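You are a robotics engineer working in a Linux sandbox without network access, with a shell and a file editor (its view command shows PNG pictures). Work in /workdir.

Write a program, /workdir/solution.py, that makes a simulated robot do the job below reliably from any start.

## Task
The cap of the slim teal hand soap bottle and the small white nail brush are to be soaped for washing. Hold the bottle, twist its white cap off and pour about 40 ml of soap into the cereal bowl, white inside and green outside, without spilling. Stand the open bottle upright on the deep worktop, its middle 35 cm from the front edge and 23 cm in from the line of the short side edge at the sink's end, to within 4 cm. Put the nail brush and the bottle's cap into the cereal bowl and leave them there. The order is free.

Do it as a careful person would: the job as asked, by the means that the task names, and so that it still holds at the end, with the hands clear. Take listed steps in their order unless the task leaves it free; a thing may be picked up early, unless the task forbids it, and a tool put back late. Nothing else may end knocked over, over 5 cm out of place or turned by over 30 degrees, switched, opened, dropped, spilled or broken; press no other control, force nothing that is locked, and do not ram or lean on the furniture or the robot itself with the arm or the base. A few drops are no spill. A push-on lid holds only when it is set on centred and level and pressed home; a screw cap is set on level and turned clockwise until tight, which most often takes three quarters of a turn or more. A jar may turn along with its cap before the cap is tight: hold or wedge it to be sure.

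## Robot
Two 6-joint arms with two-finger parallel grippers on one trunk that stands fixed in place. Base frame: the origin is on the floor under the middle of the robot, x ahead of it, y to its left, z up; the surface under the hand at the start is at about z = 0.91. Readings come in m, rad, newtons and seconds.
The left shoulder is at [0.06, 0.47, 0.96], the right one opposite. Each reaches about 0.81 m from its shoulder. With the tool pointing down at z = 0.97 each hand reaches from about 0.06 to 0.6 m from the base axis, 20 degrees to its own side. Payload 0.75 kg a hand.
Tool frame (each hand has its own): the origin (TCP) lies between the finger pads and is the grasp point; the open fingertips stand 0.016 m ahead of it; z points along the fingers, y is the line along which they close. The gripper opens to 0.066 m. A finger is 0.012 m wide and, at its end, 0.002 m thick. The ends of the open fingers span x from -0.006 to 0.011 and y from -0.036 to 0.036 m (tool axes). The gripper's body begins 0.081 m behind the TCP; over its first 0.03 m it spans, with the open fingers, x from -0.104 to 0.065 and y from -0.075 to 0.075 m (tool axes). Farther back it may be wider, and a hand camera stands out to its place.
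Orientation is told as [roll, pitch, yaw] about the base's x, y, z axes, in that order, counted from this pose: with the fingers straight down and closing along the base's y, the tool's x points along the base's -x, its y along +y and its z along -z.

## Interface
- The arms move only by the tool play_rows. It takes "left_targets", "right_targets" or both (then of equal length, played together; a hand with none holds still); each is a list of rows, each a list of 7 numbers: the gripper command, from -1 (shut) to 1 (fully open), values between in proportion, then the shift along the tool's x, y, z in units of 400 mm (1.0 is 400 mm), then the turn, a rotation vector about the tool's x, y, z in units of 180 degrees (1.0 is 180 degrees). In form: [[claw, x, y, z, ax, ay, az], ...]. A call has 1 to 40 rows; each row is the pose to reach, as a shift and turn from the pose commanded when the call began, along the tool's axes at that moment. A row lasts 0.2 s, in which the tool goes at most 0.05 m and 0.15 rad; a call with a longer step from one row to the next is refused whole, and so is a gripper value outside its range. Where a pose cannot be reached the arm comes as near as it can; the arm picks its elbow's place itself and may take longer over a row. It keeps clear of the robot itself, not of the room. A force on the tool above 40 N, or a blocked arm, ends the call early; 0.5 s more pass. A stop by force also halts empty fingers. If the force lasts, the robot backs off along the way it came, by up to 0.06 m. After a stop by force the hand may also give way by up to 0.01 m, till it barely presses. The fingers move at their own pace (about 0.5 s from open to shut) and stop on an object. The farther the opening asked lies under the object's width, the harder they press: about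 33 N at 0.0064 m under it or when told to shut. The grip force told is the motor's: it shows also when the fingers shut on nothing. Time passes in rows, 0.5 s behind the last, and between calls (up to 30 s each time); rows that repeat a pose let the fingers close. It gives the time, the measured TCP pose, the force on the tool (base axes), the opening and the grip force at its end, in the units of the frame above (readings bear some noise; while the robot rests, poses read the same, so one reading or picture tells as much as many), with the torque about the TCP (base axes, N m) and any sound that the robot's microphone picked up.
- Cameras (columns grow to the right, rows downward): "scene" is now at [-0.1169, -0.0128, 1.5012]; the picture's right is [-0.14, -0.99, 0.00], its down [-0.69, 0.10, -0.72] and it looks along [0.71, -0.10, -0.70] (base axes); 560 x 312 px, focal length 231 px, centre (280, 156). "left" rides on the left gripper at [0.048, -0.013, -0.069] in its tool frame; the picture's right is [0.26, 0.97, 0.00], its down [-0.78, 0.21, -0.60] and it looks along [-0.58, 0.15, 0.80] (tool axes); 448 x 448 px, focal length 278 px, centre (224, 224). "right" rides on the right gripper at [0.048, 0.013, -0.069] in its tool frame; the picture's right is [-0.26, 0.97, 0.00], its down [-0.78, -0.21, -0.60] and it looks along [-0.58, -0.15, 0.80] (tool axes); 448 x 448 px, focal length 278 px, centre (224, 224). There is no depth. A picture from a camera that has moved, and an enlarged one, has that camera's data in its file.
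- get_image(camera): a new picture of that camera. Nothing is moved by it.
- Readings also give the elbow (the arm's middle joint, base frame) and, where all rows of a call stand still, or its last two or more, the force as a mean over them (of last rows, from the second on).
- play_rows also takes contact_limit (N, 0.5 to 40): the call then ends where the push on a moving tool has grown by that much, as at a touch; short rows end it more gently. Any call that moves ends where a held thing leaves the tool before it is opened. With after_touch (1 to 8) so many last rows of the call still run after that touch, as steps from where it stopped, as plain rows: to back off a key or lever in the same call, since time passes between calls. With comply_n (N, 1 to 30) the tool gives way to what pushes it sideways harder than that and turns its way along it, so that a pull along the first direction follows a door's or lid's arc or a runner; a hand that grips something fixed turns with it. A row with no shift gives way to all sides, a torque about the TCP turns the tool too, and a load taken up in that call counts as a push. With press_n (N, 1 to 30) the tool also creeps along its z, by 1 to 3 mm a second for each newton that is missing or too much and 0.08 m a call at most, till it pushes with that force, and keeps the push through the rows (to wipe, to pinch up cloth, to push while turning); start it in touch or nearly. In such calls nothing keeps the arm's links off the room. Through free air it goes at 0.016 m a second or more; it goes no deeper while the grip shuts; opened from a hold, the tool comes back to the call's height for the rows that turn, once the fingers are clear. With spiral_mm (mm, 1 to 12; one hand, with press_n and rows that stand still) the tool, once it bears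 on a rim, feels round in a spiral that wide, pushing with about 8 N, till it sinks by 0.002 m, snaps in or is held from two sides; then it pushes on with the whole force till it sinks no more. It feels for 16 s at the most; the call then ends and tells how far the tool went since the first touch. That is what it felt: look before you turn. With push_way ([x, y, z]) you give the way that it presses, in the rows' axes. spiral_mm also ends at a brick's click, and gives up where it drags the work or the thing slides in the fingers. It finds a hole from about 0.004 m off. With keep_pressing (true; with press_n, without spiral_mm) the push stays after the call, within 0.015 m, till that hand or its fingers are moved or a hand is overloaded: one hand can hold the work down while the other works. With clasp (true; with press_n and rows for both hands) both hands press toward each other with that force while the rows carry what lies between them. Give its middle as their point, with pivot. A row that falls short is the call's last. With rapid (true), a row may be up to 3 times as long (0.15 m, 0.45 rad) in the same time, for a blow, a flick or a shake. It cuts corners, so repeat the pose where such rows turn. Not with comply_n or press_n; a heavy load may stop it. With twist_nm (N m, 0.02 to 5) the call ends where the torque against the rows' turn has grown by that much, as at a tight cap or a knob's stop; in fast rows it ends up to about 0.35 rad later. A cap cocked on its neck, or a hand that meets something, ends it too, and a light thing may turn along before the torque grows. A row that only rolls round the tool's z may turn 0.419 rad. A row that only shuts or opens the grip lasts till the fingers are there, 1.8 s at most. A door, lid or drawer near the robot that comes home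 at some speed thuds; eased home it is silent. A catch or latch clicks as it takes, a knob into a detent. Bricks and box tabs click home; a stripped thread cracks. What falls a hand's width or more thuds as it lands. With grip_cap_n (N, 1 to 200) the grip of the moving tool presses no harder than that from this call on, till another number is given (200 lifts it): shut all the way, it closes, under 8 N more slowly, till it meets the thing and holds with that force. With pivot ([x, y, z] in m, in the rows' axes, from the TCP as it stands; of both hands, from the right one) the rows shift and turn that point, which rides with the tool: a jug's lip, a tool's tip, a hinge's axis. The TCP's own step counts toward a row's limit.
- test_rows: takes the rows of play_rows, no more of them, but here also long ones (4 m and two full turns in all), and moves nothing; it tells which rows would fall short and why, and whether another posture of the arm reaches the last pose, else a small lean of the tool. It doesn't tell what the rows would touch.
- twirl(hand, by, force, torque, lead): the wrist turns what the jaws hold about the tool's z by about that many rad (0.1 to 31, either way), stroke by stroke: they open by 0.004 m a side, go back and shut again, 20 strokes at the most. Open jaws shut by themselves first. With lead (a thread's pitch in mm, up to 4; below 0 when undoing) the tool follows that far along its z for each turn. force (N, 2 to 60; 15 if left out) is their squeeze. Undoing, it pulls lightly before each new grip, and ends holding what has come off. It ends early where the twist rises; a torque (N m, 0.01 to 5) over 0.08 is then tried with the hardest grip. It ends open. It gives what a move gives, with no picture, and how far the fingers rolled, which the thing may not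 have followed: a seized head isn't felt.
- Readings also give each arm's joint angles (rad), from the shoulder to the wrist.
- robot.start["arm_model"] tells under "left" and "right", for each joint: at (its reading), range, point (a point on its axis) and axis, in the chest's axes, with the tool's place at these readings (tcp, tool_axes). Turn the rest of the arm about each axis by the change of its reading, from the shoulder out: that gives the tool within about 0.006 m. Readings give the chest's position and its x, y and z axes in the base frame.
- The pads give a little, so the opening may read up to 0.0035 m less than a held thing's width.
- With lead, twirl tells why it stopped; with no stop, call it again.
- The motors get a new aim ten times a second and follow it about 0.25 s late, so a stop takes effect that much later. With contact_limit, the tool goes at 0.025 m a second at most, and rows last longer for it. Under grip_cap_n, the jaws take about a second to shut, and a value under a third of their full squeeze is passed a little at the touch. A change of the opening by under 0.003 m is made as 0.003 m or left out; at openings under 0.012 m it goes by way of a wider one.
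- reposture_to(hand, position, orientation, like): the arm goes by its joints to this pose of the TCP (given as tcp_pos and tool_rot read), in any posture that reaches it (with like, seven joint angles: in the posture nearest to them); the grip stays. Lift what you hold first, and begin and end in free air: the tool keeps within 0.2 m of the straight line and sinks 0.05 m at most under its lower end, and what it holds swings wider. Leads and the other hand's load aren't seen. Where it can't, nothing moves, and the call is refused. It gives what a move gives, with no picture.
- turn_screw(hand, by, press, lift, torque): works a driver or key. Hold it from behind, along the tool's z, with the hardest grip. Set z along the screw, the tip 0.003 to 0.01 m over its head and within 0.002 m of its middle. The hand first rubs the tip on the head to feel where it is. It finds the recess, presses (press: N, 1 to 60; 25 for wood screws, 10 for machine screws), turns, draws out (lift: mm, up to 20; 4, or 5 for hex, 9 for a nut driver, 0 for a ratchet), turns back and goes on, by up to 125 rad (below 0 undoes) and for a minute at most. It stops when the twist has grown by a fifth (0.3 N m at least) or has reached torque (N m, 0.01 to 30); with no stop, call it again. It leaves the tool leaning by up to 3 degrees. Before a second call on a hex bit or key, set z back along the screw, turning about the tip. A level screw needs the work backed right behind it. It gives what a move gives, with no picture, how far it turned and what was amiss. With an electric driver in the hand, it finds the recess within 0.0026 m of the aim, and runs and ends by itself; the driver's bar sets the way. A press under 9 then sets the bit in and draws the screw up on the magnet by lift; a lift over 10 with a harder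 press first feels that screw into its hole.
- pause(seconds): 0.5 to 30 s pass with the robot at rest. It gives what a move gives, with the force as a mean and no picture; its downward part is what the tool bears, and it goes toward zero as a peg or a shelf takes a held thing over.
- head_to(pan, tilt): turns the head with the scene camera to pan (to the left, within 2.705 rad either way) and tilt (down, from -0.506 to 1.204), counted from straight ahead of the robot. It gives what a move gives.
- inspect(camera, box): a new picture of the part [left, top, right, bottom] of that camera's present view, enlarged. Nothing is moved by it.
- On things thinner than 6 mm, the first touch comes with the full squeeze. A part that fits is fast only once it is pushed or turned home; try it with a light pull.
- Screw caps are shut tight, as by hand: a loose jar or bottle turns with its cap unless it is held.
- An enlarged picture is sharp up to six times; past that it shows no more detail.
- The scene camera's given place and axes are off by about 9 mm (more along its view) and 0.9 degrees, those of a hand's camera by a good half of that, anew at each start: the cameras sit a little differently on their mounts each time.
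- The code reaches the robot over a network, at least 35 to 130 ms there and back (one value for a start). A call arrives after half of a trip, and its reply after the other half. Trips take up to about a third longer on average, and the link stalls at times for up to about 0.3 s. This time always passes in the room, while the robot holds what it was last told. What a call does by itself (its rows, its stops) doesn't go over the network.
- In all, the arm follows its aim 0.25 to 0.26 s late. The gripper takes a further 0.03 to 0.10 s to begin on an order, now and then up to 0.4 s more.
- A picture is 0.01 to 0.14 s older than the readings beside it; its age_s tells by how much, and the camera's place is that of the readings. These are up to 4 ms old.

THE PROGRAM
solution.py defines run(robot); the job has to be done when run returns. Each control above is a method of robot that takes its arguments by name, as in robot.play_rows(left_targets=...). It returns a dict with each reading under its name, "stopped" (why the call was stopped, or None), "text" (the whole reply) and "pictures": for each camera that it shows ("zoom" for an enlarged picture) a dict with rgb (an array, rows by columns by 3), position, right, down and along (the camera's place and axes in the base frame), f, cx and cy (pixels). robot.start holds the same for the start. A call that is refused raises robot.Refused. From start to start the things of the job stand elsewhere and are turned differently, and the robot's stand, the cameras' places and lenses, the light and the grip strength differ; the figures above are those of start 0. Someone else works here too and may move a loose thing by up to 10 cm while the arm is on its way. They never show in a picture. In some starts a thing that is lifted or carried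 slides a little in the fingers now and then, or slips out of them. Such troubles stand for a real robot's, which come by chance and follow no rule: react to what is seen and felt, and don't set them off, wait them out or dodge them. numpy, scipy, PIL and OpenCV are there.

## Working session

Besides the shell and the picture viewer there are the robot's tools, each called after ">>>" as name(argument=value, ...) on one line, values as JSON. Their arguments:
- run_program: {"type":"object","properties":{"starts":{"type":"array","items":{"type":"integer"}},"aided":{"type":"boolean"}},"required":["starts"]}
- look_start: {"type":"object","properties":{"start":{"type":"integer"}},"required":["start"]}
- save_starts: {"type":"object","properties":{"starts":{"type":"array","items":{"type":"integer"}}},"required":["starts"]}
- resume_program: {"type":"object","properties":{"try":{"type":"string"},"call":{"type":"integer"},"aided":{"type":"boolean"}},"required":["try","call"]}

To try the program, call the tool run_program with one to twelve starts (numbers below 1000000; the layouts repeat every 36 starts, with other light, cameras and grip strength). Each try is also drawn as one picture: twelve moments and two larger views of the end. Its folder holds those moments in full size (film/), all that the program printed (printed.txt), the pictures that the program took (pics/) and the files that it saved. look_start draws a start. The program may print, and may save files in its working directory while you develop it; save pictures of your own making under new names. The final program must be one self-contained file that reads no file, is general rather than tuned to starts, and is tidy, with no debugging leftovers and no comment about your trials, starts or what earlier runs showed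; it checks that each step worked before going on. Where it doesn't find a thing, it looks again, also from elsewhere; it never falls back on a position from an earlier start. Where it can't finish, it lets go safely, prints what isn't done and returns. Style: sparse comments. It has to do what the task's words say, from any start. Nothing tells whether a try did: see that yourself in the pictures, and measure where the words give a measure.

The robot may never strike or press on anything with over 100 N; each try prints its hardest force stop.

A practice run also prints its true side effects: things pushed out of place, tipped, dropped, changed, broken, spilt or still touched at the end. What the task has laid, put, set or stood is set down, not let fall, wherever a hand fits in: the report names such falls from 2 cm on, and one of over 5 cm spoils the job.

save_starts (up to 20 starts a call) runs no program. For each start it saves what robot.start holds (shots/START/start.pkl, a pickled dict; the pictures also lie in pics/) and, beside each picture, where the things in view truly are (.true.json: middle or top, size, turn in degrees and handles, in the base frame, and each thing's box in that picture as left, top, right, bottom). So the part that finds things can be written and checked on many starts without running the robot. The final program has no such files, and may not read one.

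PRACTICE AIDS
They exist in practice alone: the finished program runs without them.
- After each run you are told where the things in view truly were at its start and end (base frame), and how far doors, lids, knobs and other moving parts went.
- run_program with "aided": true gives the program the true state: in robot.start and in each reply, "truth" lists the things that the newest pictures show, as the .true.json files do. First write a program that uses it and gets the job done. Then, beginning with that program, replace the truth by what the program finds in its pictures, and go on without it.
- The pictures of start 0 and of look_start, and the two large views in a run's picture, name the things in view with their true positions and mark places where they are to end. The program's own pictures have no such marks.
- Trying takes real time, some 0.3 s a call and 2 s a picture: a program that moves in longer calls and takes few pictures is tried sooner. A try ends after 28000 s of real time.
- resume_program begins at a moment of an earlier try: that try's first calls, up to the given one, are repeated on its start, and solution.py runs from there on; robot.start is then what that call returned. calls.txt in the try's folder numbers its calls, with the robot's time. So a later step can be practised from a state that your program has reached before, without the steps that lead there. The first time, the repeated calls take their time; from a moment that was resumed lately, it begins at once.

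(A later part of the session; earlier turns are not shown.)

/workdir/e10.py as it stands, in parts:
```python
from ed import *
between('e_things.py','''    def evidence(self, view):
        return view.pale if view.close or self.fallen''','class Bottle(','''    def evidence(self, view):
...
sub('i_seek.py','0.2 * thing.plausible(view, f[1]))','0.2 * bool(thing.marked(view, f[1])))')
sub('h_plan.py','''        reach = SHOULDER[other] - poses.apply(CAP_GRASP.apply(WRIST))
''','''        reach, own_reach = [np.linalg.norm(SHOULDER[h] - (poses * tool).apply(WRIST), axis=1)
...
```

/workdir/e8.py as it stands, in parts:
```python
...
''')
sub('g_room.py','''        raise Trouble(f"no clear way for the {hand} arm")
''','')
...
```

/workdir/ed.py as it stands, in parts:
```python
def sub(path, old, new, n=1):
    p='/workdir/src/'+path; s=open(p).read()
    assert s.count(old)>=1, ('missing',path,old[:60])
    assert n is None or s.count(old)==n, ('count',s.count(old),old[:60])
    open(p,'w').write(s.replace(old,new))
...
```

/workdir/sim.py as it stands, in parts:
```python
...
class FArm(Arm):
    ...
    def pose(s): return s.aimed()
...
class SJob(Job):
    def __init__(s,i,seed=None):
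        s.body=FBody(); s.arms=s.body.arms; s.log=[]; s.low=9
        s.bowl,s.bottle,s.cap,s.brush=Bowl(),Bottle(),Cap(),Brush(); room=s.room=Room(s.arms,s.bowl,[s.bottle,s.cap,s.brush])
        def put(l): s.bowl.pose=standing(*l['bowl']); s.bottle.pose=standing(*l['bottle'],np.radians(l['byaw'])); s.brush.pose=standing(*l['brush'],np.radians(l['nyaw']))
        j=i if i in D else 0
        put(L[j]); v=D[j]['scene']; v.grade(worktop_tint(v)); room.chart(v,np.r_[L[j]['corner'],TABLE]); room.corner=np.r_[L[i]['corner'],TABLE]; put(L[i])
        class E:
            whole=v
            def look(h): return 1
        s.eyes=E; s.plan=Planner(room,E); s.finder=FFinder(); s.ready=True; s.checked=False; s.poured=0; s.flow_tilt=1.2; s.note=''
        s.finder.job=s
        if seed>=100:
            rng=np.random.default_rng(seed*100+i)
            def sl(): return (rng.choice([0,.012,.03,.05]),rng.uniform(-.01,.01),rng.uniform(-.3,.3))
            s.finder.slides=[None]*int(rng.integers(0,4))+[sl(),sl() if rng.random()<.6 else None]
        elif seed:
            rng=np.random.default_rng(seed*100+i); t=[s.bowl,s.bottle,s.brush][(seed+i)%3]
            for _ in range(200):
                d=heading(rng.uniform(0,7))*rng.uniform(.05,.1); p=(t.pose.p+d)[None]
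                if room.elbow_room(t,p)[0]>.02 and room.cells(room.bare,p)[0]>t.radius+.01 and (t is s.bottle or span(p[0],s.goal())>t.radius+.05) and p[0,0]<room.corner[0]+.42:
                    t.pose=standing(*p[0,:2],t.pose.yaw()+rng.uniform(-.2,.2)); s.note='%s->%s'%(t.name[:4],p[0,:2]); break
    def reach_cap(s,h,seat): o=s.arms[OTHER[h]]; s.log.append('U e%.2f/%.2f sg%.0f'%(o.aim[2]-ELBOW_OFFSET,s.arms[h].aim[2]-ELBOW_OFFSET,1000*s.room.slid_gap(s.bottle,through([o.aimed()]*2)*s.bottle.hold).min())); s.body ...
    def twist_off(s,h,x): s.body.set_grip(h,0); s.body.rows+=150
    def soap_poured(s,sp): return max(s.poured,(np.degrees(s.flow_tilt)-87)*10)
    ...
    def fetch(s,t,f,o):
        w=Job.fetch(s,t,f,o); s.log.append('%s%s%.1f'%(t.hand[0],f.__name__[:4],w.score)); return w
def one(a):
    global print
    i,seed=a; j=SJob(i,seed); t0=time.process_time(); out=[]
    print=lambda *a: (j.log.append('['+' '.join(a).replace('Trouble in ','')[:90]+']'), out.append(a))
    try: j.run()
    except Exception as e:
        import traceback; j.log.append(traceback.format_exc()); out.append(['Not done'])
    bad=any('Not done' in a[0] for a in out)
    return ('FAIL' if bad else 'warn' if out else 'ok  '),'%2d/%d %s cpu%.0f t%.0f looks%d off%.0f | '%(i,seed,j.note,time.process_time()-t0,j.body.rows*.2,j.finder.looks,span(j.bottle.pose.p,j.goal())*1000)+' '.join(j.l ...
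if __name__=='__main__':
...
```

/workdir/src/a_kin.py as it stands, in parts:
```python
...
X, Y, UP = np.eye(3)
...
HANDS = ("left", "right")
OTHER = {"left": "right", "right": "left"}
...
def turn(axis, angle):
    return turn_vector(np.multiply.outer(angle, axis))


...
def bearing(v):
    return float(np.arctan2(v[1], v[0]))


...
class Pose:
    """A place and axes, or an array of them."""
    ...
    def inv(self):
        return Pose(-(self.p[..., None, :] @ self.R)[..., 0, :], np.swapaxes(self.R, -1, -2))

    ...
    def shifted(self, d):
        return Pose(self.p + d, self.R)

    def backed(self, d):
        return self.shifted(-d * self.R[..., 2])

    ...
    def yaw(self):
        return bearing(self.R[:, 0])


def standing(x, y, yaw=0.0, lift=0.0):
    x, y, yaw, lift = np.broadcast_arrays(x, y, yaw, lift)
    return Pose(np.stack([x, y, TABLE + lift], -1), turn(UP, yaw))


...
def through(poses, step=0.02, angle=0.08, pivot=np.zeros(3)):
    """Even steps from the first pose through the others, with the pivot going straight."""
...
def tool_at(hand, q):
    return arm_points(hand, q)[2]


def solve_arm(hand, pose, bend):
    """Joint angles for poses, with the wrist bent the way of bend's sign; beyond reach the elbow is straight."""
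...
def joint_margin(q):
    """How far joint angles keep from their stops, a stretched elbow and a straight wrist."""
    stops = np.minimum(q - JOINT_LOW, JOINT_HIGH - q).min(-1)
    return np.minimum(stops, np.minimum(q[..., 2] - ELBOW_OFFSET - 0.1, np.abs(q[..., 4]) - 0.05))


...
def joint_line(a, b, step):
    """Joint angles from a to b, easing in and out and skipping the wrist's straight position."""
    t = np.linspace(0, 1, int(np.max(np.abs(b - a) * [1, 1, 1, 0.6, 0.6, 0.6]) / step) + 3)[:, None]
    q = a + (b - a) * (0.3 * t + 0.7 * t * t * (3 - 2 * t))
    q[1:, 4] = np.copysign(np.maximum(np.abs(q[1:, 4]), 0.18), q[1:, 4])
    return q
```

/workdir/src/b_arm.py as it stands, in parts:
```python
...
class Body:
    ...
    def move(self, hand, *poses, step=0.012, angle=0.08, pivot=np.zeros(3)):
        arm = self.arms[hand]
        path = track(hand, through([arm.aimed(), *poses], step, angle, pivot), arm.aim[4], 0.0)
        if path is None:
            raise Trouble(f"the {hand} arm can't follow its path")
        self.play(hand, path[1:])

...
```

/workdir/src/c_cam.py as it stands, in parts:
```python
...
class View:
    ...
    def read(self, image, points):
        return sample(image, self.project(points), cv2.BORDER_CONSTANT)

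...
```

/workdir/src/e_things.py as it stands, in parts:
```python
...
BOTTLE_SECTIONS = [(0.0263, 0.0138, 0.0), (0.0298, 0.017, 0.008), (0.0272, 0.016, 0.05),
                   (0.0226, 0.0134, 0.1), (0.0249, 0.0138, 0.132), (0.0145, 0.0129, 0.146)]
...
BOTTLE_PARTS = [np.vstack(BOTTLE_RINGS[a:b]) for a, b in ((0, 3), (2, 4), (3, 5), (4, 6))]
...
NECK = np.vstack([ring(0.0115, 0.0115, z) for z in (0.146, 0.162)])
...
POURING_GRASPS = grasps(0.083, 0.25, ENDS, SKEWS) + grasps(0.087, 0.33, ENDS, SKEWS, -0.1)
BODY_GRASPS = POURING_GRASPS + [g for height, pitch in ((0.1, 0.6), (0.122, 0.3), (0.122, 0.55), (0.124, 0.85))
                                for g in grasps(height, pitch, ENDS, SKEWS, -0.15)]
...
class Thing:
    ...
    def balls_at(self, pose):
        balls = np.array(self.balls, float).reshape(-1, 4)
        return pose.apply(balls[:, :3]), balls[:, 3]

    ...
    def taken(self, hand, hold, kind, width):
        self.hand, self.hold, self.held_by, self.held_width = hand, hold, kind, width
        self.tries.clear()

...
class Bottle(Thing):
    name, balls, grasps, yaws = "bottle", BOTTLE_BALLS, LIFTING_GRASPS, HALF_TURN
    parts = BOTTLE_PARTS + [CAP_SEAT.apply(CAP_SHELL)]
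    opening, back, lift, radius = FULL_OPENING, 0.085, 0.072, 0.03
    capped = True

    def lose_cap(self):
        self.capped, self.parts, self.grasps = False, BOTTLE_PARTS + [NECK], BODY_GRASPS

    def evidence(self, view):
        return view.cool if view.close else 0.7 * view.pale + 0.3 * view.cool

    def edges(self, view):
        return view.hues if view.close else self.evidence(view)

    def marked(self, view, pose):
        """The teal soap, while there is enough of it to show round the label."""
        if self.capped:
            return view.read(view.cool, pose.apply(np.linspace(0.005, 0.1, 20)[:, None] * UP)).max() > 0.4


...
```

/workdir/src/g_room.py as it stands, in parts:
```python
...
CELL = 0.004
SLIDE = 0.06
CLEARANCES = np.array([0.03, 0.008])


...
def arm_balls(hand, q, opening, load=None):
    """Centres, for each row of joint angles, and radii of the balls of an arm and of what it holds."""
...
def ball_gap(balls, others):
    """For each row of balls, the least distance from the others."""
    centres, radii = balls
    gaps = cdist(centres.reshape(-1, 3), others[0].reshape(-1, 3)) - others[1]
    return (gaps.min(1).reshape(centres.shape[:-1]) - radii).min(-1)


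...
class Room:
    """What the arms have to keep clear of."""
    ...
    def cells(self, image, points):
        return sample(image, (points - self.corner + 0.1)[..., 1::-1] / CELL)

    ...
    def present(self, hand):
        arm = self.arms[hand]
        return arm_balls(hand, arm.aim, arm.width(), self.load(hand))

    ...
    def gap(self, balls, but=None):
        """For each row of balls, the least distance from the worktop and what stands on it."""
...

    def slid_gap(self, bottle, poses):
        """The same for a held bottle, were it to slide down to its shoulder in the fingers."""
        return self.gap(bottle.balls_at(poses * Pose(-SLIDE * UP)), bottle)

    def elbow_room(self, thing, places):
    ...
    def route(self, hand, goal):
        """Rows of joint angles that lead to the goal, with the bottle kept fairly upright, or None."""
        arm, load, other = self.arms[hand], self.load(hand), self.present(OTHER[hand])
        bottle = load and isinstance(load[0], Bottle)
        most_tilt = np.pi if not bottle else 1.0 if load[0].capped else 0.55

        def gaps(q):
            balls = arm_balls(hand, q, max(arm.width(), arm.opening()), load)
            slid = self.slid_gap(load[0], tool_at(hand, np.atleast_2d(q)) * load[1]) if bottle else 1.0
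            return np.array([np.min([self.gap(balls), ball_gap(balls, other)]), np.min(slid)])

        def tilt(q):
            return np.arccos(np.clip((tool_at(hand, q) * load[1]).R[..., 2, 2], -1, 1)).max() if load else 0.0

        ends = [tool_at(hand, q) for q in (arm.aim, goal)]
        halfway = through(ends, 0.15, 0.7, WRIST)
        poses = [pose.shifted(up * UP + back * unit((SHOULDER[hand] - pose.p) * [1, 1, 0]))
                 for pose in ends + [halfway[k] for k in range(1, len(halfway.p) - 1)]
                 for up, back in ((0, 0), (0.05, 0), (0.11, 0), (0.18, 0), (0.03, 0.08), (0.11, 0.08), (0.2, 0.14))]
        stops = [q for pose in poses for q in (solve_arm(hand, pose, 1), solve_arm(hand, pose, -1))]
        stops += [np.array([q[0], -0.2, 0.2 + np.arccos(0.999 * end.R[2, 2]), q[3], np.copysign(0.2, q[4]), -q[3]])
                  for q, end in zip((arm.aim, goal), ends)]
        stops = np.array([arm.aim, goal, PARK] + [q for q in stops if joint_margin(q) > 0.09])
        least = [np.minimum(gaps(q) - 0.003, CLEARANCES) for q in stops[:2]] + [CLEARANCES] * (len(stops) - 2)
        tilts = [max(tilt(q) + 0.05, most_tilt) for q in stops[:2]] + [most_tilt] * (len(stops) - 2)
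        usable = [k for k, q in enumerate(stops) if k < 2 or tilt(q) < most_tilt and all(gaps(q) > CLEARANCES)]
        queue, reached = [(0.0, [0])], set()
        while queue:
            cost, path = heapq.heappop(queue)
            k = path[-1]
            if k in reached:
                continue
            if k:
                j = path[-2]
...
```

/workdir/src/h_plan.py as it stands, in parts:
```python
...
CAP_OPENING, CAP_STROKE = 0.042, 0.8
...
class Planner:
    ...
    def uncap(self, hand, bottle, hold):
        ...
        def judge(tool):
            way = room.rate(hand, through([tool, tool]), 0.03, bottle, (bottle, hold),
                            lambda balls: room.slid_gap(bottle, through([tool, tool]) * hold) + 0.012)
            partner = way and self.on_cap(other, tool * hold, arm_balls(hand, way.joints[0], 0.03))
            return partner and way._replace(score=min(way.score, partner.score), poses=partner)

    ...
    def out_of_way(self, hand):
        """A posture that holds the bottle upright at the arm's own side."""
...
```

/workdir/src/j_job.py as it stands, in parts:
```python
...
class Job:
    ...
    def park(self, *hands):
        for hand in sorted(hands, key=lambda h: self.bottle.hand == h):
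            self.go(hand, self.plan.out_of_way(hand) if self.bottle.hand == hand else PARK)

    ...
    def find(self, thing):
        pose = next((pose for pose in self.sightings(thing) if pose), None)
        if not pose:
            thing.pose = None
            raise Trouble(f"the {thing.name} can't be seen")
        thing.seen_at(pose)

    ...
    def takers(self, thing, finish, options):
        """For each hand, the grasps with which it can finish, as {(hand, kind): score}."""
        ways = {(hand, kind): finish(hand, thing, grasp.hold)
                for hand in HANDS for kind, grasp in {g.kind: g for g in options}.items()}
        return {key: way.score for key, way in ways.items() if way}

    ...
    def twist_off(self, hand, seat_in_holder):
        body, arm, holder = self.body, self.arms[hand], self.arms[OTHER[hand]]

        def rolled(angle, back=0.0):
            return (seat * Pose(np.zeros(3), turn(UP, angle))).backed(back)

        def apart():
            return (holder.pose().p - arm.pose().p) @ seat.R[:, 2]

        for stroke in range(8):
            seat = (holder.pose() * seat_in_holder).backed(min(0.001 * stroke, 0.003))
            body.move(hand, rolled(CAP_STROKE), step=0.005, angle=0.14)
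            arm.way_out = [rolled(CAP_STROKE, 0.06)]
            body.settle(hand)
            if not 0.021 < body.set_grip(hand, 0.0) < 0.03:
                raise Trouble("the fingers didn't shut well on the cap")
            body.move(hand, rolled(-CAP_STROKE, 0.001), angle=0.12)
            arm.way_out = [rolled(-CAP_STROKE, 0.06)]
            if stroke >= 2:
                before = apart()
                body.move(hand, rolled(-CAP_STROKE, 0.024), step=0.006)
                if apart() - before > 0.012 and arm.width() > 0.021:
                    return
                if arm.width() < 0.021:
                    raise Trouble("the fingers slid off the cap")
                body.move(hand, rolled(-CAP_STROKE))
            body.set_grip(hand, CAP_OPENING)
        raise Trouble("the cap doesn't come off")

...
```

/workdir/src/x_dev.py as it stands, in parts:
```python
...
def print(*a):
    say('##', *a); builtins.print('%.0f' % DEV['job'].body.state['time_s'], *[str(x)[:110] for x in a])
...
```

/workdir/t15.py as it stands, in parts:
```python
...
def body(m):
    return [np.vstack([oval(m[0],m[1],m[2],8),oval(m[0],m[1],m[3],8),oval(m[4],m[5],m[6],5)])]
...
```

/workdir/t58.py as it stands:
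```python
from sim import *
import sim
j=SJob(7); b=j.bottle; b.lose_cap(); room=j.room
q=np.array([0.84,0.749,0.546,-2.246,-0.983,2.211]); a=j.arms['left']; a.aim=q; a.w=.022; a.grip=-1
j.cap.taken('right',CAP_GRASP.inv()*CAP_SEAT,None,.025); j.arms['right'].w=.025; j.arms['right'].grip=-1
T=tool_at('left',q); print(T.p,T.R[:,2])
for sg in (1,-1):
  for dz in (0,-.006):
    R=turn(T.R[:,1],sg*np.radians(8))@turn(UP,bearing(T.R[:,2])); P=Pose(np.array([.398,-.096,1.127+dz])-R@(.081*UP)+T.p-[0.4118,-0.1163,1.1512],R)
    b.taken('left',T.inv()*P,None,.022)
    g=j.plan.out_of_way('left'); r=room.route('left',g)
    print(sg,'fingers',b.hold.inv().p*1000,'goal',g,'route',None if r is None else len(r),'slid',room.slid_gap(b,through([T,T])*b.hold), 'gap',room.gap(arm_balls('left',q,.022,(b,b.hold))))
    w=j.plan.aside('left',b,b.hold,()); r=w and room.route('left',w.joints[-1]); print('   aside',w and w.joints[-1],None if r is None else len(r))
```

```bash
cd /workdir; sed -i 's/if seed>=100:/if seed and seed>=100:/' sim.py; export OMP_NUM_THREADS=1; python3 t58.py
```

```text
[ 0.41 -0.12  1.15] [-0.03 -0.94 -0.35]
1 fingers [ 16.24  14.51 107.72] goal [-0.06 -0.38  1.82  0.17  0.36 -0.17] route 41 slid [0.01 0.01] gap [0.07]
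   aside [ 0.84  0.85  0.66  2.03 -0.64 -1.99] 60
1 fingers [ 15.41  14.51 113.66] goal [-0.06 -0.38  1.8   0.16  0.38 -0.16] route 41 slid [0.01 0.01] gap [0.07]
   aside [ 0.84  0.84  0.65  2.05 -0.65 -2.01] 60
-1 fingers [ 22.98  14.51 102.21] goal [-0.04 -0.04  1.59  0.07  0.52 -0.09] route None slid [0.03 0.03] gap [0.07]
   aside [ 0.87  0.57  1.    2.33 -0.76 -2.17] 94
-1 fingers [ 23.81  14.51 108.15] goal [-0.04 -0.04  1.57  0.07  0.54 -0.08] route None slid [0.03 0.03] gap [0.07]
   aside [ 0.87  0.58  0.97  2.35 -0.78 -2.2 ] 94
```

```bash
cd /workdir; cat > t59.py <<'EOF'
exec(open('t58.py').read().split('for sg')[0])
R=turn(T.R[:,1],-np.radians(8))@turn(UP,bearing(T.R[:,2])); P=Pose(np.array([.411,-.096,1.127])-R@(.081*UP)+T.p-[0.4118,-0.1163,1.1512],R)
b.taken('left',T.inv()*P,None,.022); g=j.plan.out_of_way('left'); hand='left'; load=(b,b.hold); other=room.present('right')
print(g, room.route('left',g) is None)
def info(q):
    balls=arm_balls(hand,q,.022,load); t=np.arccos((tool_at(hand,np.atleast_2d(q))*b.hold).R[...,2,2]).max()
    return 'tilt %.2f gap %.3f other %.3f slid %.3f margin %.2f'%(t,room.gap(balls).min(),ball_gap(balls,other).min(),room.slid_gap(b,tool_at(hand,np.atleast_2d(q))*b.hold).min(),joint_margin(q).min())
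ends=[tool_at(hand,x) for x in (q,g)]
A,B=[np.array([x[0],-0.2,0.2+np.arccos(.999*e.R[2,2]),x[3],np.copysign(.2,x[4]),-x[3]]) for x,e in zip((q,g),ends)]
for n,x in (('start',q),('A',A),('B',B),('goal',g)): print(n,x,info(x))
for n,u,v in (('sA',q,A),('AB',A,B),('Bg',B,g),('Ag',A,g),('sg',q,g)): print(n,info(joint_line(u,v,.04)))
EOF
python3 t59.py
```

```text
[ 0.41 -0.12  1.15] [-0.03 -0.94 -0.35]
[-0.   -0.04  1.59  0.01  0.51 -0.01] False
start [ 0.84  0.75  0.55 -2.25 -0.98  2.21] tilt 0.14 gap 0.075 other 0.303 slid 0.034 margin 0.25
A [ 0.84 -0.2   2.13 -2.25 -0.2   2.25] tilt 0.07 gap 0.052 other 0.521 slid -0.003 margin 0.15
B [-0.   -0.2   2.27  0.01  0.2  -0.01] tilt 0.20 gap -0.016 other 0.812 slid -0.072 margin 0.15
goal [-0.   -0.04  1.59  0.01  0.51 -0.01] tilt 0.00 gap 0.053 other 0.809 slid 0.004 margin 0.46
sA tilt 0.14 gap 0.052 other 0.303 slid -0.003 margin 0.15
AB tilt 0.20 gap -0.016 other 0.521 slid -0.072 margin 0.13
Bg tilt 0.20 gap -0.016 other 0.809 slid -0.072 margin 0.15
Ag tilt 0.26 gap 0.046 other 0.521 slid -0.008 margin 0.13
sg tilt nan gap 0.053 other 0.303 slid -0.001 margin 0.13/workdir/t59.py:6: RuntimeWarning: invalid value encountered in arccos
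  balls=arm_balls(hand,q,.022,load); t=np.arccos((tool_at(hand,np.atleast_2d(q))*b.hold).R[...,2,2]).max()
```

```bash
cd /workdir; for d in old/src022 old/src024 old/src028; do grep -A8 "def pour(self)" $d/j_job.py; done; grep -n -B12 -A6 "shut well on the cap" runs/03[0-3]*/dev.txt runs/02[7-9]*/dev.txt | cut -c1-170 | head -40; grep -n "play_rows\|get_image\|reposture\|inspect" runs/036_start113/calls.txt | sed -n 70,112p | awk '{printf "%s %s; ", $2, $4}'; ls runs/036_start113/pics | grep -E "left|right" | grep png | tr '\n' ' '
```

```text
    def pour(self):
        body, bottle = self.body, self.bottle
        self.park(*HANDS)
        self.find(self.bowl)
        way = self.fetch(bottle, self.plan.pour, POURING_GRASPS)
        self.park(OTHER[bottle.hand])
        self.go(bottle.hand, way.joints[0])
        self.watch_things(bottle.hand, way.joints)
        self.check_seat()
    def pour(self):
        """The soap is slow to show, so it is poured in dashes that get smaller, and measured after each."""
        body, bottle = self.body, self.bottle
        self.park(*HANDS)
        self.find(self.bowl)
        way = self.fetch(bottle, self.plan.pour, POURING_GRASPS)
        self.park(OTHER[bottle.hand])
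        self.go(bottle.hand, way.joints[0])
        self.watch_things(bottle.hand, way.joints)
runs/033_start64/dev.txt-15-[ 76  85.8]    MOVED bowl [0.401, 0.006, 0.944] -> [0.391, -0.023, 0.944] yaw -66.0 -47.0 tilt 0
runs/033_start64/dev.txt-16-[ 76  85.8]    respot bowl head no score 0.29 share 0.87 shift [ -9. -29.] err [5. 1.] yaw 0
runs/033_start64/dev.txt-17-[ 76  85.8]    spot bowl head OK score 0.81 share 0.87 shift [ -9. -29.] err [5. 1.] yaw 0
runs/033_start64/dev.txt-18-[ 76  85.8] ## Trouble in unscrewing the cap: the bowl has been moved
runs/033_start64/dev.txt-19-[ 78  87.5]    spot bowl head OK score 0.89 share 1.00 shift [ -9. -29.] err [5. 1.] yaw 0
runs/033_start64/dev.txt-20-[ 79  87.5] > uncap
runs/033_start64/dev.txt-21-[ 81  90.3]    held bottle off (tool axes) [29. -1. 16.] tilt true/own 27 34 w 0.0267
runs/033_start64/dev.txt-22-[ 84  92.0]    seat [28. -0. 13.] deg -10 sure 0.18
runs/033_start64/dev.txt-23-[ 85  93.4]    grip right 0.054 0.0539 lag [-3. -1.  2.]
runs/033_start64/dev.txt-24-[ 90  99.6]    cap shift [ -7.3  -2.5 -17. ] share 0.98 err [-8. -2. 17.]
runs/033_start64/dev.txt-25-[ 93 102.5]    cap shift [-3.   0.8 -1.4] share 0.79 err [-11.  -1.  16.]
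runs/033_start64/dev.txt-26-[ 96 106.8]    grip right 0.0 0.0 lag [-0.  1. -1.]
runs/033_start64/dev.txt:27:[ 96 106.8] ## Trouble in unscrewing the cap: the fingers didn't shut well on the cap
runs/033_start64/dev.txt-28-[ 97 108.2]    grip right 0.054 0.0545 lag [-0.  1. -1.]
runs/033_start64/dev.txt-29-[100 109.6] > uncap
runs/033_start64/dev.txt-30-[100 109.6] > put_down bottle 0.91
runs/033_start64/dev.txt-31-[109 121.6]    seat [31.  0. 11.] deg -10 sure 0.61
runs/033_start64/dev.txt-32-[109 121.6] ## Trouble in unscrewing the cap: the bottle has slid in the fingers
runs/033_start64/dev.txt-33-[111 122.6]    held bottle off (tool axes) [ 1. -1.  1.] tilt true/own 10 10 w 0.0264
77.5 play_rows; 78.4 play_rows; 79.2 play_rows; 80.0 play_rows; 80.1 inspect; 80.2 get_image; 80.3 inspect; 80.8 get_image; 80.9 inspect; 81.2 get_image; 82.7 play_rows; 83.5 play_rows; 84.9 play_rows; 86.5 play_rows; 89.0 play_rows; 89.0 inspect; 93.5 play_rows; 94.3 play_rows; 95.1 play_rows; 95.9 play_rows; 96.7 play_rows; 96.8 inspect; 97.8 play_rows; 102.4 play_rows; 103.2 play_rows; 104.0 play_rows; 104.8 play_rows; 104.9 get_image; 106.5 play_rows; 107.3 play_rows; 108.1 play_rows; 109.0 play_rows; 109.1 get_image; 110.3 play_rows; 112.1 play_rows; 112.9 play_rows; 113.7 play_rows; 114.5 play_rows; 115.7 play_rows; 119.2 play_rows; 120.3 play_rows; 123.3 play_rows; 124.1 play_rows; 000_left.png 000_right.png 016_left.png 019_left.png 021_left.png 026_left.png 029_left.png 034_right.png 036_right.png 039_right.png 044_right.png 046_right.png 053_left.png 057_right.png 066_right.png 078_right.png 080_right.png 082_right.png 089_right.png 091_right.png 093_right.png 115_left.png 121_left.png 166_right.png 172_right.png 198_left.png 202_left.png 327_right.png 328_right.png 335_right.png 336_right.png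 347_right.png 352_right.png 362_right.png 363_right.png 369_right.png 370_right.png 379_right.png 385_right.png grep: old/src022/j_job.py: No such file or directory
```

```bash
cd /workdir; ls runs/036_start113/pics | grep png | sed -n 32,60p | tr '\n' ' '; python3 - <<'EOF'
from PIL import Image, ImageDraw
import glob
d='runs/036_start113/pics/'
fs=sorted(glob.glob(d+'*.png')); k=[i for i,f in enumerate(fs) if '115_left' in f][0]
sel=[fs[k-1],fs[k],fs[k+1],fs[k+2]]+[d+'198_left.png',d+'202_left.png']
s=Image.new('RGB',(560*3,448*2))
for k,f in enumerate(sel):
    im=Image.open(f); ImageDraw.Draw(im).text((4,4),f[-12:],fill=(255,255,0)); s.paste(im,(k%3*560,k//3*448))
s.save('v/a.png')
EOF
```

```text
071_zoom.png 072_zoom.png 077_zoom.png 078_right.png 079_zoom.png 080_right.png 081_zoom.png 082_right.png 088_zoom.png 089_right.png 090_zoom.png 091_right.png 092_zoom.png 093_right.png 101_zoom.png 108_zoom.png 115_left.png 121_left.png 146_zoom.png 147_zoom.png 151_zoom.png 156_zoom.png 164_zoom.png 166_right.png 169_zoom.png 171_zoom.png 172_right.png 176_zoom.png 177_zoom.png 
```

View /workdir/v/a.png

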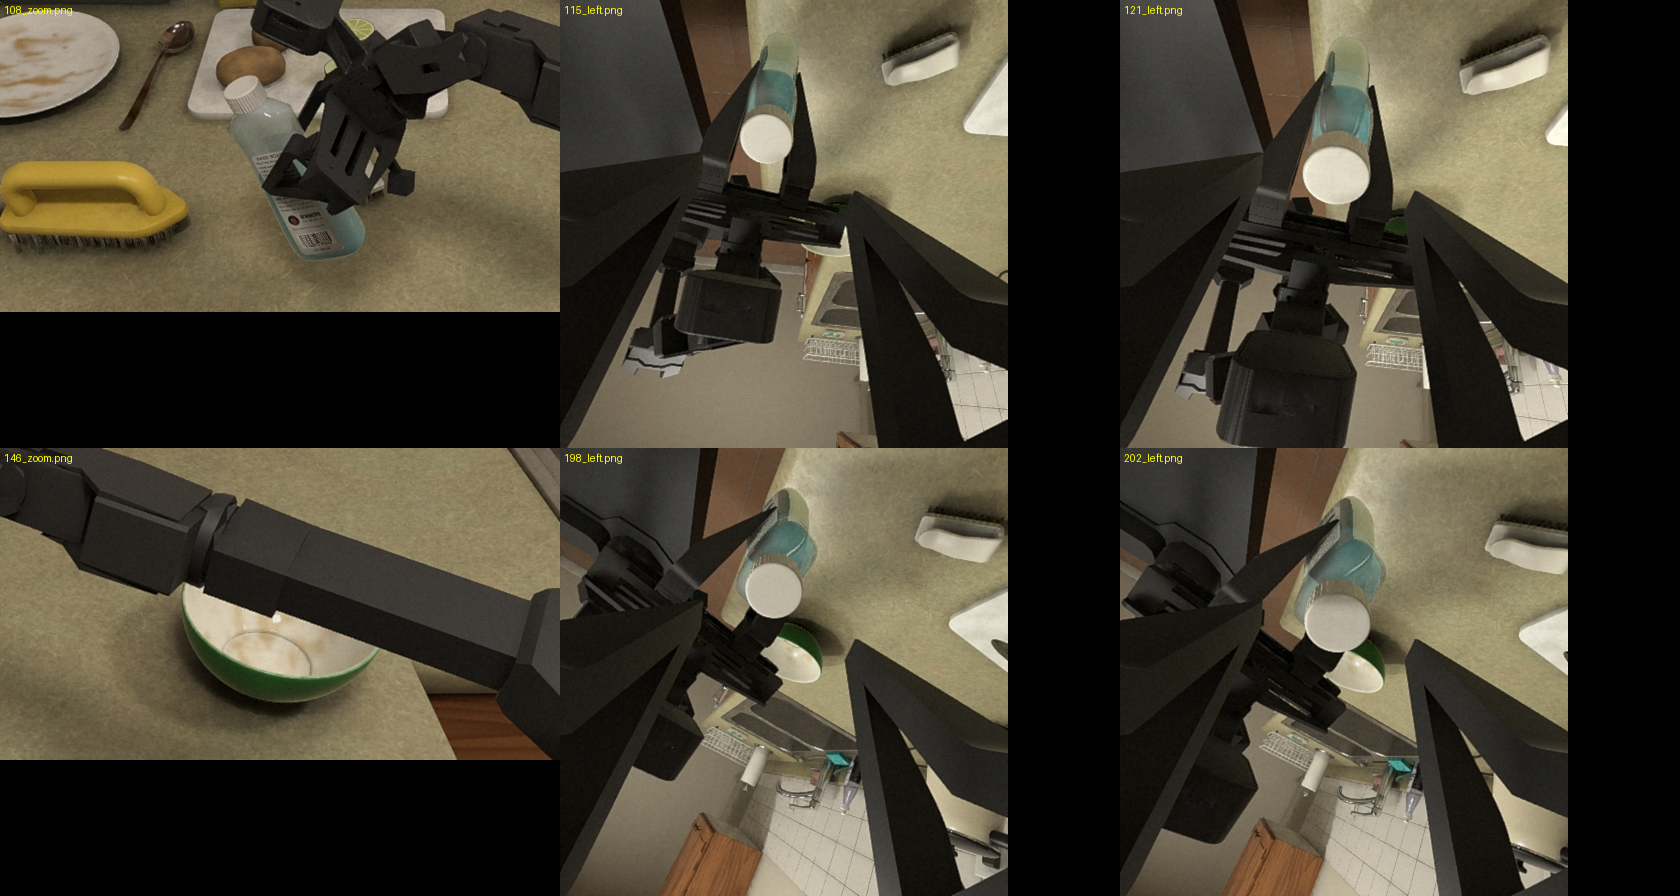

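```bash
cd /workdir; sed -n 100,200p runs/036_start113/calls.txt | awk '{printf "%s:%s%s ", $1, $2, substr($4,1,1)}'; echo; grep -h "grip" runs/03[345]_*/dev.txt | awk '$0~/grip (left|right) 0.0 /{print}' | sed 's/.*grip [a-z]* 0.0 //' | awk '{printf "%.3f\n", $1}' | sort | uniq -c
```

```text
100:107.3p 101:108.1p 102:109.0p 103:109.1g 104:110.3p 105:112.1p 106:112.9p 107:113.7p 108:114.5p 109:115.7p 110:119.2p 111:120.3p 112:123.3p 113:124.1p 114:125.1p 115:125.9p 116:127.1p 117:130.5p 118:131.8p 119:134.8p 120:135.5p 121:136.7p 122:138.1p 123:139.7p 124:139.8i 125:139.9i 126:146.4p 127:152.7p 128:152.8i 129:153.8p 130:154.6p 131:155.4p 132:155.5i 133:158.2p 134:159.1p 135:160.1p 136:161.1p 137:162.5p 138:164.6p 139:164.7i 140:168.2p 141:168.3g 142:169.4p 143:170.2p 144:170.3i 145:172.4p 146:172.5i 147:173.1g 148:174.9p 149:175.7p 150:175.7i 151:175.8i 152:176.0i 153:177.8p 154:178.6p 155:178.6i 156:178.7i 157:178.8i 158:180.5p 159:181.9p 160:183.5p 161:190.5p 162:191.3p 163:192.1p 164:192.9p 165:193.0i 166:194.1p 167:197.9p 168:198.7p 169:199.4p 170:200.3p 171:200.3g 172:201.9p 173:202.7p 174:202.8g 175:204.2p 176:206.0p 177:206.8p 178:208.0p 179:211.4p 180:212.6p 181:215.6p 182:216.4p 183:217.6p 184:221.0p 185:222.2p 186:225.2p 187:226.4p 188:229.8p 189:231.2p 190:232.4p 191:232.4i 192:232.6i 193:235.8p 194:241.0p 195:241.1i 196:244.5p 197:245.7r 198:248.9p 199:249.0i 200:249.1i 
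     12 0.000
      2 0.023
      6 0.024
    109 0.025
     18 0.026
     57 0.027
     34 0.028
     14 0.029
      1 0.037
```

```bash
cd /workdir; cat > /tmp/e.py <<'EOF'
from ed import *
sub('g_room.py', '''SLIDE = 0.06
CLEARANCES = np.array([0.03, 0.008])
''', '''
# What a route keeps to, best first: room round the arm, room round the bottle should it slide, the bottle's tilt.
LEEWAYS = ((0.03, 0.008, 0.55), (0.03, -1.0, 0.7), (0.015, -1.0, 0.85))
''')
sub('g_room.py', '''    def slid_gap(self, bottle, poses):
        """The same for a held bottle, were it to slide down to its shoulder in the fingers."""
        return self.gap(bottle.balls_at(poses * Pose(-SLIDE * UP)), bottle)
''', '''    def slid_gap(self, bottle, hold, tools):
        """The same for a held bottle, were it to slide down to its shoulder in the fingers."""
        slide = max(BOTTLE_SECTIONS[-1][2] - hold.inv().p[2], 0.0)
        return self.gap(bottle.balls_at(tools * hold * Pose(-slide * UP)), bottle)
''')
sub('g_room.py', '''        """Rows of joint angles that lead to the goal, with the bottle kept fairly upright, or None."""
        arm, load, other = self.arms[hand], self.load(hand), self.present(OTHER[hand])
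        bottle = load and isinstance(load[0], Bottle)
        most_tilt = np.pi if not bottle else 1.0 if load[0].capped else 0.55
''', '''        """Rows of joint angles that lead to the goal, with the bottle kept fairly upright, or None."""
        paths = (self.route_within(hand, goal, np.array(leeway[:2]), leeway[2]) for leeway in LEEWAYS)
        return next((path for path in paths if path is not None), None)

    def route_within(self, hand, goal, clearances, open_tilt):
        arm, load, other = self.arms[hand], self.load(hand), self.present(OTHER[hand])
        bottle = load and isinstance(load[0], Bottle)
        most_tilt = np.pi if not bottle else 1.0 if load[0].sealed else open_tilt
''')
sub('g_room.py', '''self.slid_gap(load[0], tool_at(hand, np.atleast_2d(q)) * load[1])''', '''self.slid_gap(*load, tool_at(hand, np.atleast_2d(q)))''')
sub('g_room.py', '''        stops += [np.array([q[0], -0.2, 0.2 + np.arccos(0.999 * end.R[2, 2]), q[3], np.copysign(0.2, q[4]), -q[3]])
                  for q, end in zip((arm.aim, goal), ends)]
''', '''        stops += [np.array([q[0], -0.2, dip + np.arccos(0.999 * end.R[2, 2]), q[3], np.copysign(0.2, q[4]), -q[3]])
                  for q, end in zip((arm.aim, goal), ends) for dip in (0.2, -0.05)]
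''')
sub('g_room.py', '''0.003, CLEARANCES) for q in stops[:2]] + [CLEARANCES] *''', '''0.003, clearances) for q in stops[:2]] + [clearances] *''')
sub('g_room.py', '''all(gaps(q) > CLEARANCES)''', '''all(gaps(q) > clearances)''')
sub('h_plan.py', '''room.slid_gap(bottle, through([tool, tool]) * hold)''', '''room.slid_gap(bottle, hold, through([tool, tool]))''')
sub('e_things.py', '''    capped = True

    def lose_cap(self):
        self.capped, self.parts, self.grasps = False, BOTTLE_PARTS + [NECK], BODY_GRASPS
''', '''    capped = sealed = True

    def loosen_cap(self):
        self.sealed, self.grasps = False, BODY_GRASPS

    def lose_cap(self):
        self.capped, self.parts = False, BOTTLE_PARTS + [NECK]
''')
sub('j_job.py', '''            body.move(hand, rolled(-CAP_STROKE, 0.001), angle=0.12)
''', '''            self.bottle.loosen_cap()
            body.move(hand, rolled(-CAP_STROKE, 0.001), angle=0.12)
''')
sub('j_job.py', '''        self.park(*HANDS)
        self.find(self.bowl)
        way = self.fetch(bottle, self.plan.pour, POURING_GRASPS)''', '''        self.park(*[hand for hand in HANDS if hand != bottle.hand])
        self.find(self.bowl)
        way = self.fetch(bottle, self.plan.pour, POURING_GRASPS)''')
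EOF
PYTHONPATH=. python3 /tmp/e.py; sed -i 's/slid_gap(s.bottle,through(\[o.aimed()\]\*2)\*s.bottle.hold)/slid_gap(s.bottle,s.bottle.hold,through([o.aimed()]*2))/; s/def twist_off(s,h,x): /def twist_off(s,h,x): s.bottle.loosen_cap(); /' sim.py
python3 - <<'EOF'
s=open('sim.py').read()
s=s.replace("def one(a):","""_rw=Room.route_within
def rw(s,h,g,c,t):
    r=_rw(s,h,g,c,t)
    if t>.55: LEE.append('LEE%.2f%s'%(t,'' if r is not None else 'x'))
    return r
Room.route_within=rw; LEE=[]
def one(a):
    LEE.clear()""").replace("+' '.join(j.log)","+' '.join(j.log+LEE)")
open('sim.py','w').write(s)
s=open('t58.py').read().replace("b.lose_cap()","b.loosen_cap(); b.lose_cap()").replace("room.slid_gap(b,through([T,T])*b.hold)","room.slid_gap(b,b.hold,through([T,T])),LEE")
open('t58.py','w').write(s)
EOF
export OMP_NUM_THREADS=1; python3 t58.py | grep route; timeout 560 python3 sim.py 0,102 > sim100.txt 2>&1; cut -c1-4 sim100.txt | sort | uniq -c; grep -E "FAIL|LEE" sim100.txt | sed 's/\[[a-z ]*: the bottle has slid in the fingers\]//g' | cut -c1-330
```

```text
1 fingers [ 16.24  14.51 107.72] goal [-0.06 -0.38  1.82  0.17  0.36 -0.17] route 41 slid [0.03 0.03] [] gap [0.07]
1 fingers [ 15.41  14.51 113.66] goal [-0.06 -0.38  1.8   0.16  0.38 -0.16] route 41 slid [0.03 0.03] [] gap [0.07]
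-1 fingers [ 22.98  14.51 102.21] goal [-0.04 -0.04  1.59  0.07  0.52 -0.09] route 55 slid [0.04 0.04] [] gap [0.07]
-1 fingers [ 23.81  14.51 108.15] goal [-0.04 -0.04  1.57  0.07  0.54 -0.08] route 55 slid [0.04 0.04] [] gap [0.07]
     43 ok  
     29 warn
ok   10/0  cpu6 t199 looks13 off0 | L+bo1.0 lpour0.6 U e1.05/0.81 sg16 lpour0.6 -bo1.0 rinto0.5 f14/r25 L+na0.9 linto0.8 f10/r0 LEE0.70
ok   10/102  cpu6 t199 looks13 off0 | L+bo1.0 lpour0.6 U e1.05/0.81 sg16 lpour0.6 SL12/3 -bo1.0 rinto0.5 f14/r25 L+na0.9 linto0.8 f10/r0 LEE0.70
```

```bash
cd /workdir; export OMP_NUM_THREADS=1; timeout 1500 python3 sim.py 1,2,103,104,105 > sim100.txt 2>&1; cut -c1-4 sim100.txt | sort | uniq -c; grep -E "FAIL|LEE0.85" sim100.txt | sed 's/\[[a-z ]*: the bottle has slid in the fingers\]//g' | cut -c1-260; grep -o "\[[^]]*: [^]]*\]" sim100.txt | sort | uniq -c | sort -rn | head
```

```text
Still running in the background as job /tmp/bash_jobs.1000/486f323478fc (pid 11915).
```

```bash
cat /tmp/bash_jobs.1000/486f323478fc/stdout; cd /workdir; grep -h "no room\|no clear\|can't" sim100.txt | grep -v FAIL | sed 's/\[[a-z ]*: the bottle has slid in the fingers\]//g' | cut -c1-300 | head
```

```text
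      5 FAIL
     98 ok  
     77 warn
FAIL  2/1 bowl->[ 0.66 -0.04] cpu12 t317 looks36 off20 | L+bo1.0 -bo0.9 R+bo1.0 rpour0.6 U e0.91/1.00 sg18 rpour0.6 -bo0.9 [putting the cap in the bowl: no hand has a way to finish with the cap] [putting the cap in the bowl: no hand has a way to finish with th
FAIL 26/1 bowl->[0.69 0.  ] cpu11 t165 looks12 off0 | L+bo1.0 lpour-0.3 U e1.17/0.78 sg18 lpour-0.3 -bo1.0 [putting the cap in the bowl: no hand has a way to finish with the cap] [putting the cap in the bowl: no hand has a way to finish with the cap] [putting 
FAIL 29/2 bott->[ 0.68 -0.01] cpu3 t0 looks0 off52 | [unscrewing the cap: no hand has a way to take the bottle] [unscrewing the cap: no hand has a way to take the bottle] [unscrewing the cap: no hand has a way to take the bottle] [unscrewing the cap: no hand h
FAIL 17/103  cpu14 t243 looks29 off44 | R+bo0.7 rpour0.6 U e1.04/0.74 sg11 rpour0.6 -bo1.0 SL0/16  -bo0.9 SL0/10  -ca0.1 L+ca0.6 linto-0.3 f14/r25 L+na0.9 -na0.7 L+na0.9 linto-0.1 f16/r0 [standing the bottle in its place: the bottle can't be brought where it h
FAIL  0/104  cpu6 t37 looks8 off49 | R+bo1.0 rpour0.7 SL12/12  rpour1.0 SL12/16  [unscrewing the cap: the bottle can't be brought where it has to go] [unscrewing the cap: the bottle can't be brought where it has to go] [unscrewing the cap: the bottle can't be 
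     54 [standing the bottle in its place: the bottle has slid in the fingers]
     32 [unscrewing the cap: the bottle has slid in the fingers]
     31 [pouring the soap: the bottle has slid in the fingers]
     12 [putting the cap in the bowl: no hand has a way to finish with the cap]
      8 [putting the nail brush in the bowl: no hand has a way to take the nail brush]
      6 [unscrewing the cap: no hand has a way to take the bottle]
      6 [putting the nail brush in the bowl: no hand has a way to finish with the nail brush]
      6 [putting the cap in the bowl: the cap can't be brought where it has to go]
      4 [unscrewing the cap: the bottle can't be brought where it has to go]
      4 [standing the bottle in its place: the bottle can't be brought where it has to go]
warn 23/103  cpu12 t281 looks28 off0 | L+bo1.0 lpour0.7 SL12/8  lpour0.7 SL12/-17  lpour0.2 [unscrewing the cap: there is no room to unscrew the cap] -bo0.9 L+bo1.0 lpour0.7 U e1.18/0.81 sg18 lpour0.7 -bo1.0 rinto0.3 f14/r25 L+na0.9 -na0.7 R+na0.9 rinto0.5 f16/r0
warn 22/104  cpu21 t372 looks59 off0 | R+bo1.0 rpour0.7 U e0.91/1.00 sg18 rpour0.7 -bo1.0 SL30/9  -bo1.0 SL28/-6  -ca0.3 L+ca0.6 -ca0.4 L+ca0.6 -ca0.4 [putting the cap in the bowl: the cap can't be brought where it has to go] L+ca0.6 -ca0.4 L+ca0.6 -ca0.4 L+ca0.6 -ca0.4 [putting the cap in the bowl:
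warn 11/105  cpu39 t501 looks86 off10 | L+bo1.0 -bo0.9 R+bo1.0 rpour0.7 U e1.02/0.76 sg18 rpour0.7 -bo0.6 SL50/-0  -bo0.8 SL5/-15  -ca0.3 L+ca0.6 -ca0.5 L+ca0.6 -ca0.5 [putting the cap in the bowl: the cap can't be brought where it has to go] L+ca0.6 -ca0.5 L+ca0.6 -ca0.5 L+ca0.6 -ca0.5 [putting the
warn 15/105  cpu30 t456 looks88 off0 | R+bo1.0 rpour0.6 U e1.04/0.74 sg11 rpour0.6 -bo1.0 SL0/11  -bo1.0 SL12/9  -ca0.3 L+ca0.6 -ca0.5 L+ca0.6 -ca0.5 [putting the cap in the bowl: the cap can't be brought where it has to go] L+ca0.6 -ca0.5 L+ca0.6 -ca0.5 L+ca0.6 -ca0.5 [putting the cap in the bowl: 
```

```bash
cd /workdir; cat > t60.py <<'EOF'
from sim import *
j=SJob(29,2); b=j.bottle; room=j.room; print(j.note, room.corner, np.degrees(b.pose.yaw()), j.bowl.pose.p, j.brush.pose.p)
rows=[]
for h in HANDS:
  for g in b.grasps:
    tool=b.pose*g.tool; poses=through([tool.backed(b.back),tool,tool.shifted(b.lift*UP)])
    for bend in (1,-1):
        q=solve_arm(h,poses,bend); m=joint_margin(q).min()
        if m>-0.05: rows.append((round(float(m),2),round(float(room.gap(arm_balls(h,q,.066),b).min()),3),h,g.kind,round(bearing(tool.R[:,2]),2),round(float(np.abs(np.diff(q,axis=0)).max()),2)))
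for r in sorted(rows,reverse=True)[:6]: print(r)
for i in (2,26):
  j=SJob(i,1); room=j.room; print(j.note, room.corner); j.bottle.pose=standing(.35,.3)
  for t in (j.cap,j.brush):
    print(t.name,{(h[0],tuple(np.round(k,2).tolist())):round(v,2) for (h,k),v in j.takers(t,j.plan.into_bowl,t.grasps).items()})
  print([ (top, float(room.cells(d,j.bowl.pose.p))) for top,d in room.layers])
EOF
export OMP_NUM_THREADS=1; python3 t60.py
```

```text
bott->[ 0.68 -0.01] [ 0.3  -0.28  0.91] 119.68488814461251 [ 0.48 -0.16  0.91] [0.41 0.14 0.91]
bowl->[ 0.66 -0.04] [ 0.25 -0.13  0.91]
cap {}
nail brush {('r', (0.03, 1.32, -0.0)): np.float64(-1.52), ('r', (0.03, 1.82, 0.0)): np.float64(-1.52), ('r', (0.03, 1.07, -0.0)): np.float64(-1.44), ('r', (0.03, 2.07, 0.0)): np.float64(-1.44), ('r', (0.03, 0.87, -0.0)): np.float64(-1.28), ('r', (0.03, 2.27, 0.0)): np.float64(-1.29)}
[(0.05, 0.1122104674577713), (0.11, 0.5205000042915344), (0.27, 0.1122104674577713)]
bowl->[0.69 0.  ] [ 0.3  -0.08  0.91]
cap {}
nail brush {}
[(0.05, 0.15867996215820312), (0.11, 0.5277500152587891), (0.27, 0.15867996215820312)]
```

```bash
cd /workdir; ls; ls src; wc -l src/*; cat build.sh
```

```text
__pycache__
br.pkl
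build.sh
cal9.pkl
dev.py
e10.py
e2.py
e3.py
e4.py
e5.py
e6.py
e7.py
e8.py
e9.py
ed.py
exp1.py
hb.pkl
held22.pkl
lay.py
layouts.pkl
lg.py
lst.py
lst2.py
mont.py
off.pkl
old
pics
runs
sc.pkl
shots
sim.py
sim0.txt
sim01.txt
sim01_old.txt
sim1.txt
sim100.txt
solution.py
src
start0
t1.py
t10.py
t11.py
t12.py
t13.py
t14.py
t15.py
t16.py
t17.py
t18.py
t19.py
t2.py
t20.py
t21.py
t22.py
t23.py
t24.py
t25.py
t26.py
t27.py
t28.py
t29.py
t3.py
t30.py
t31.py
t32.py
t33.py
t34.py
t35.py
t36.py
t37.py
t38.py
t39.py
t4.py
t40.py
t41.py
t42.py
t43.py
t44.py
t45.py
t46.py
t47.py
t48.py
t49.py
t5.py
t50.py
t51.py
t52.py
t53.py
t54.py
t55.py
t56.py
t57.py
t58.py
t59.py
t6.py
t60.py
t7.py
t8.py
t9.py
v
y_inject.py
a_kin.py
b_arm.py
c_cam.py
d_cal.py
e_things.py
f_find.py
g_room.py
h_plan.py
i_seek.py
j_job.py
x_dev.py
   193 src/a_kin.py
   158 src/b_arm.py
   203 src/c_cam.py
    38 src/d_cal.py
   169 src/e_things.py
   202 src/f_find.py
   201 src/g_room.py
   219 src/h_plan.py
   141 src/i_seek.py
   588 src/j_job.py
   143 src/x_dev.py
  2255 total
#!/bin/bash
cd /workdir; cat src/[a-k]_*.py > solution.py; [ "$1" = final ] || cat src/x_dev.py >> solution.py; python3 -m py_compile solution.py && wc -l solution.py
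```

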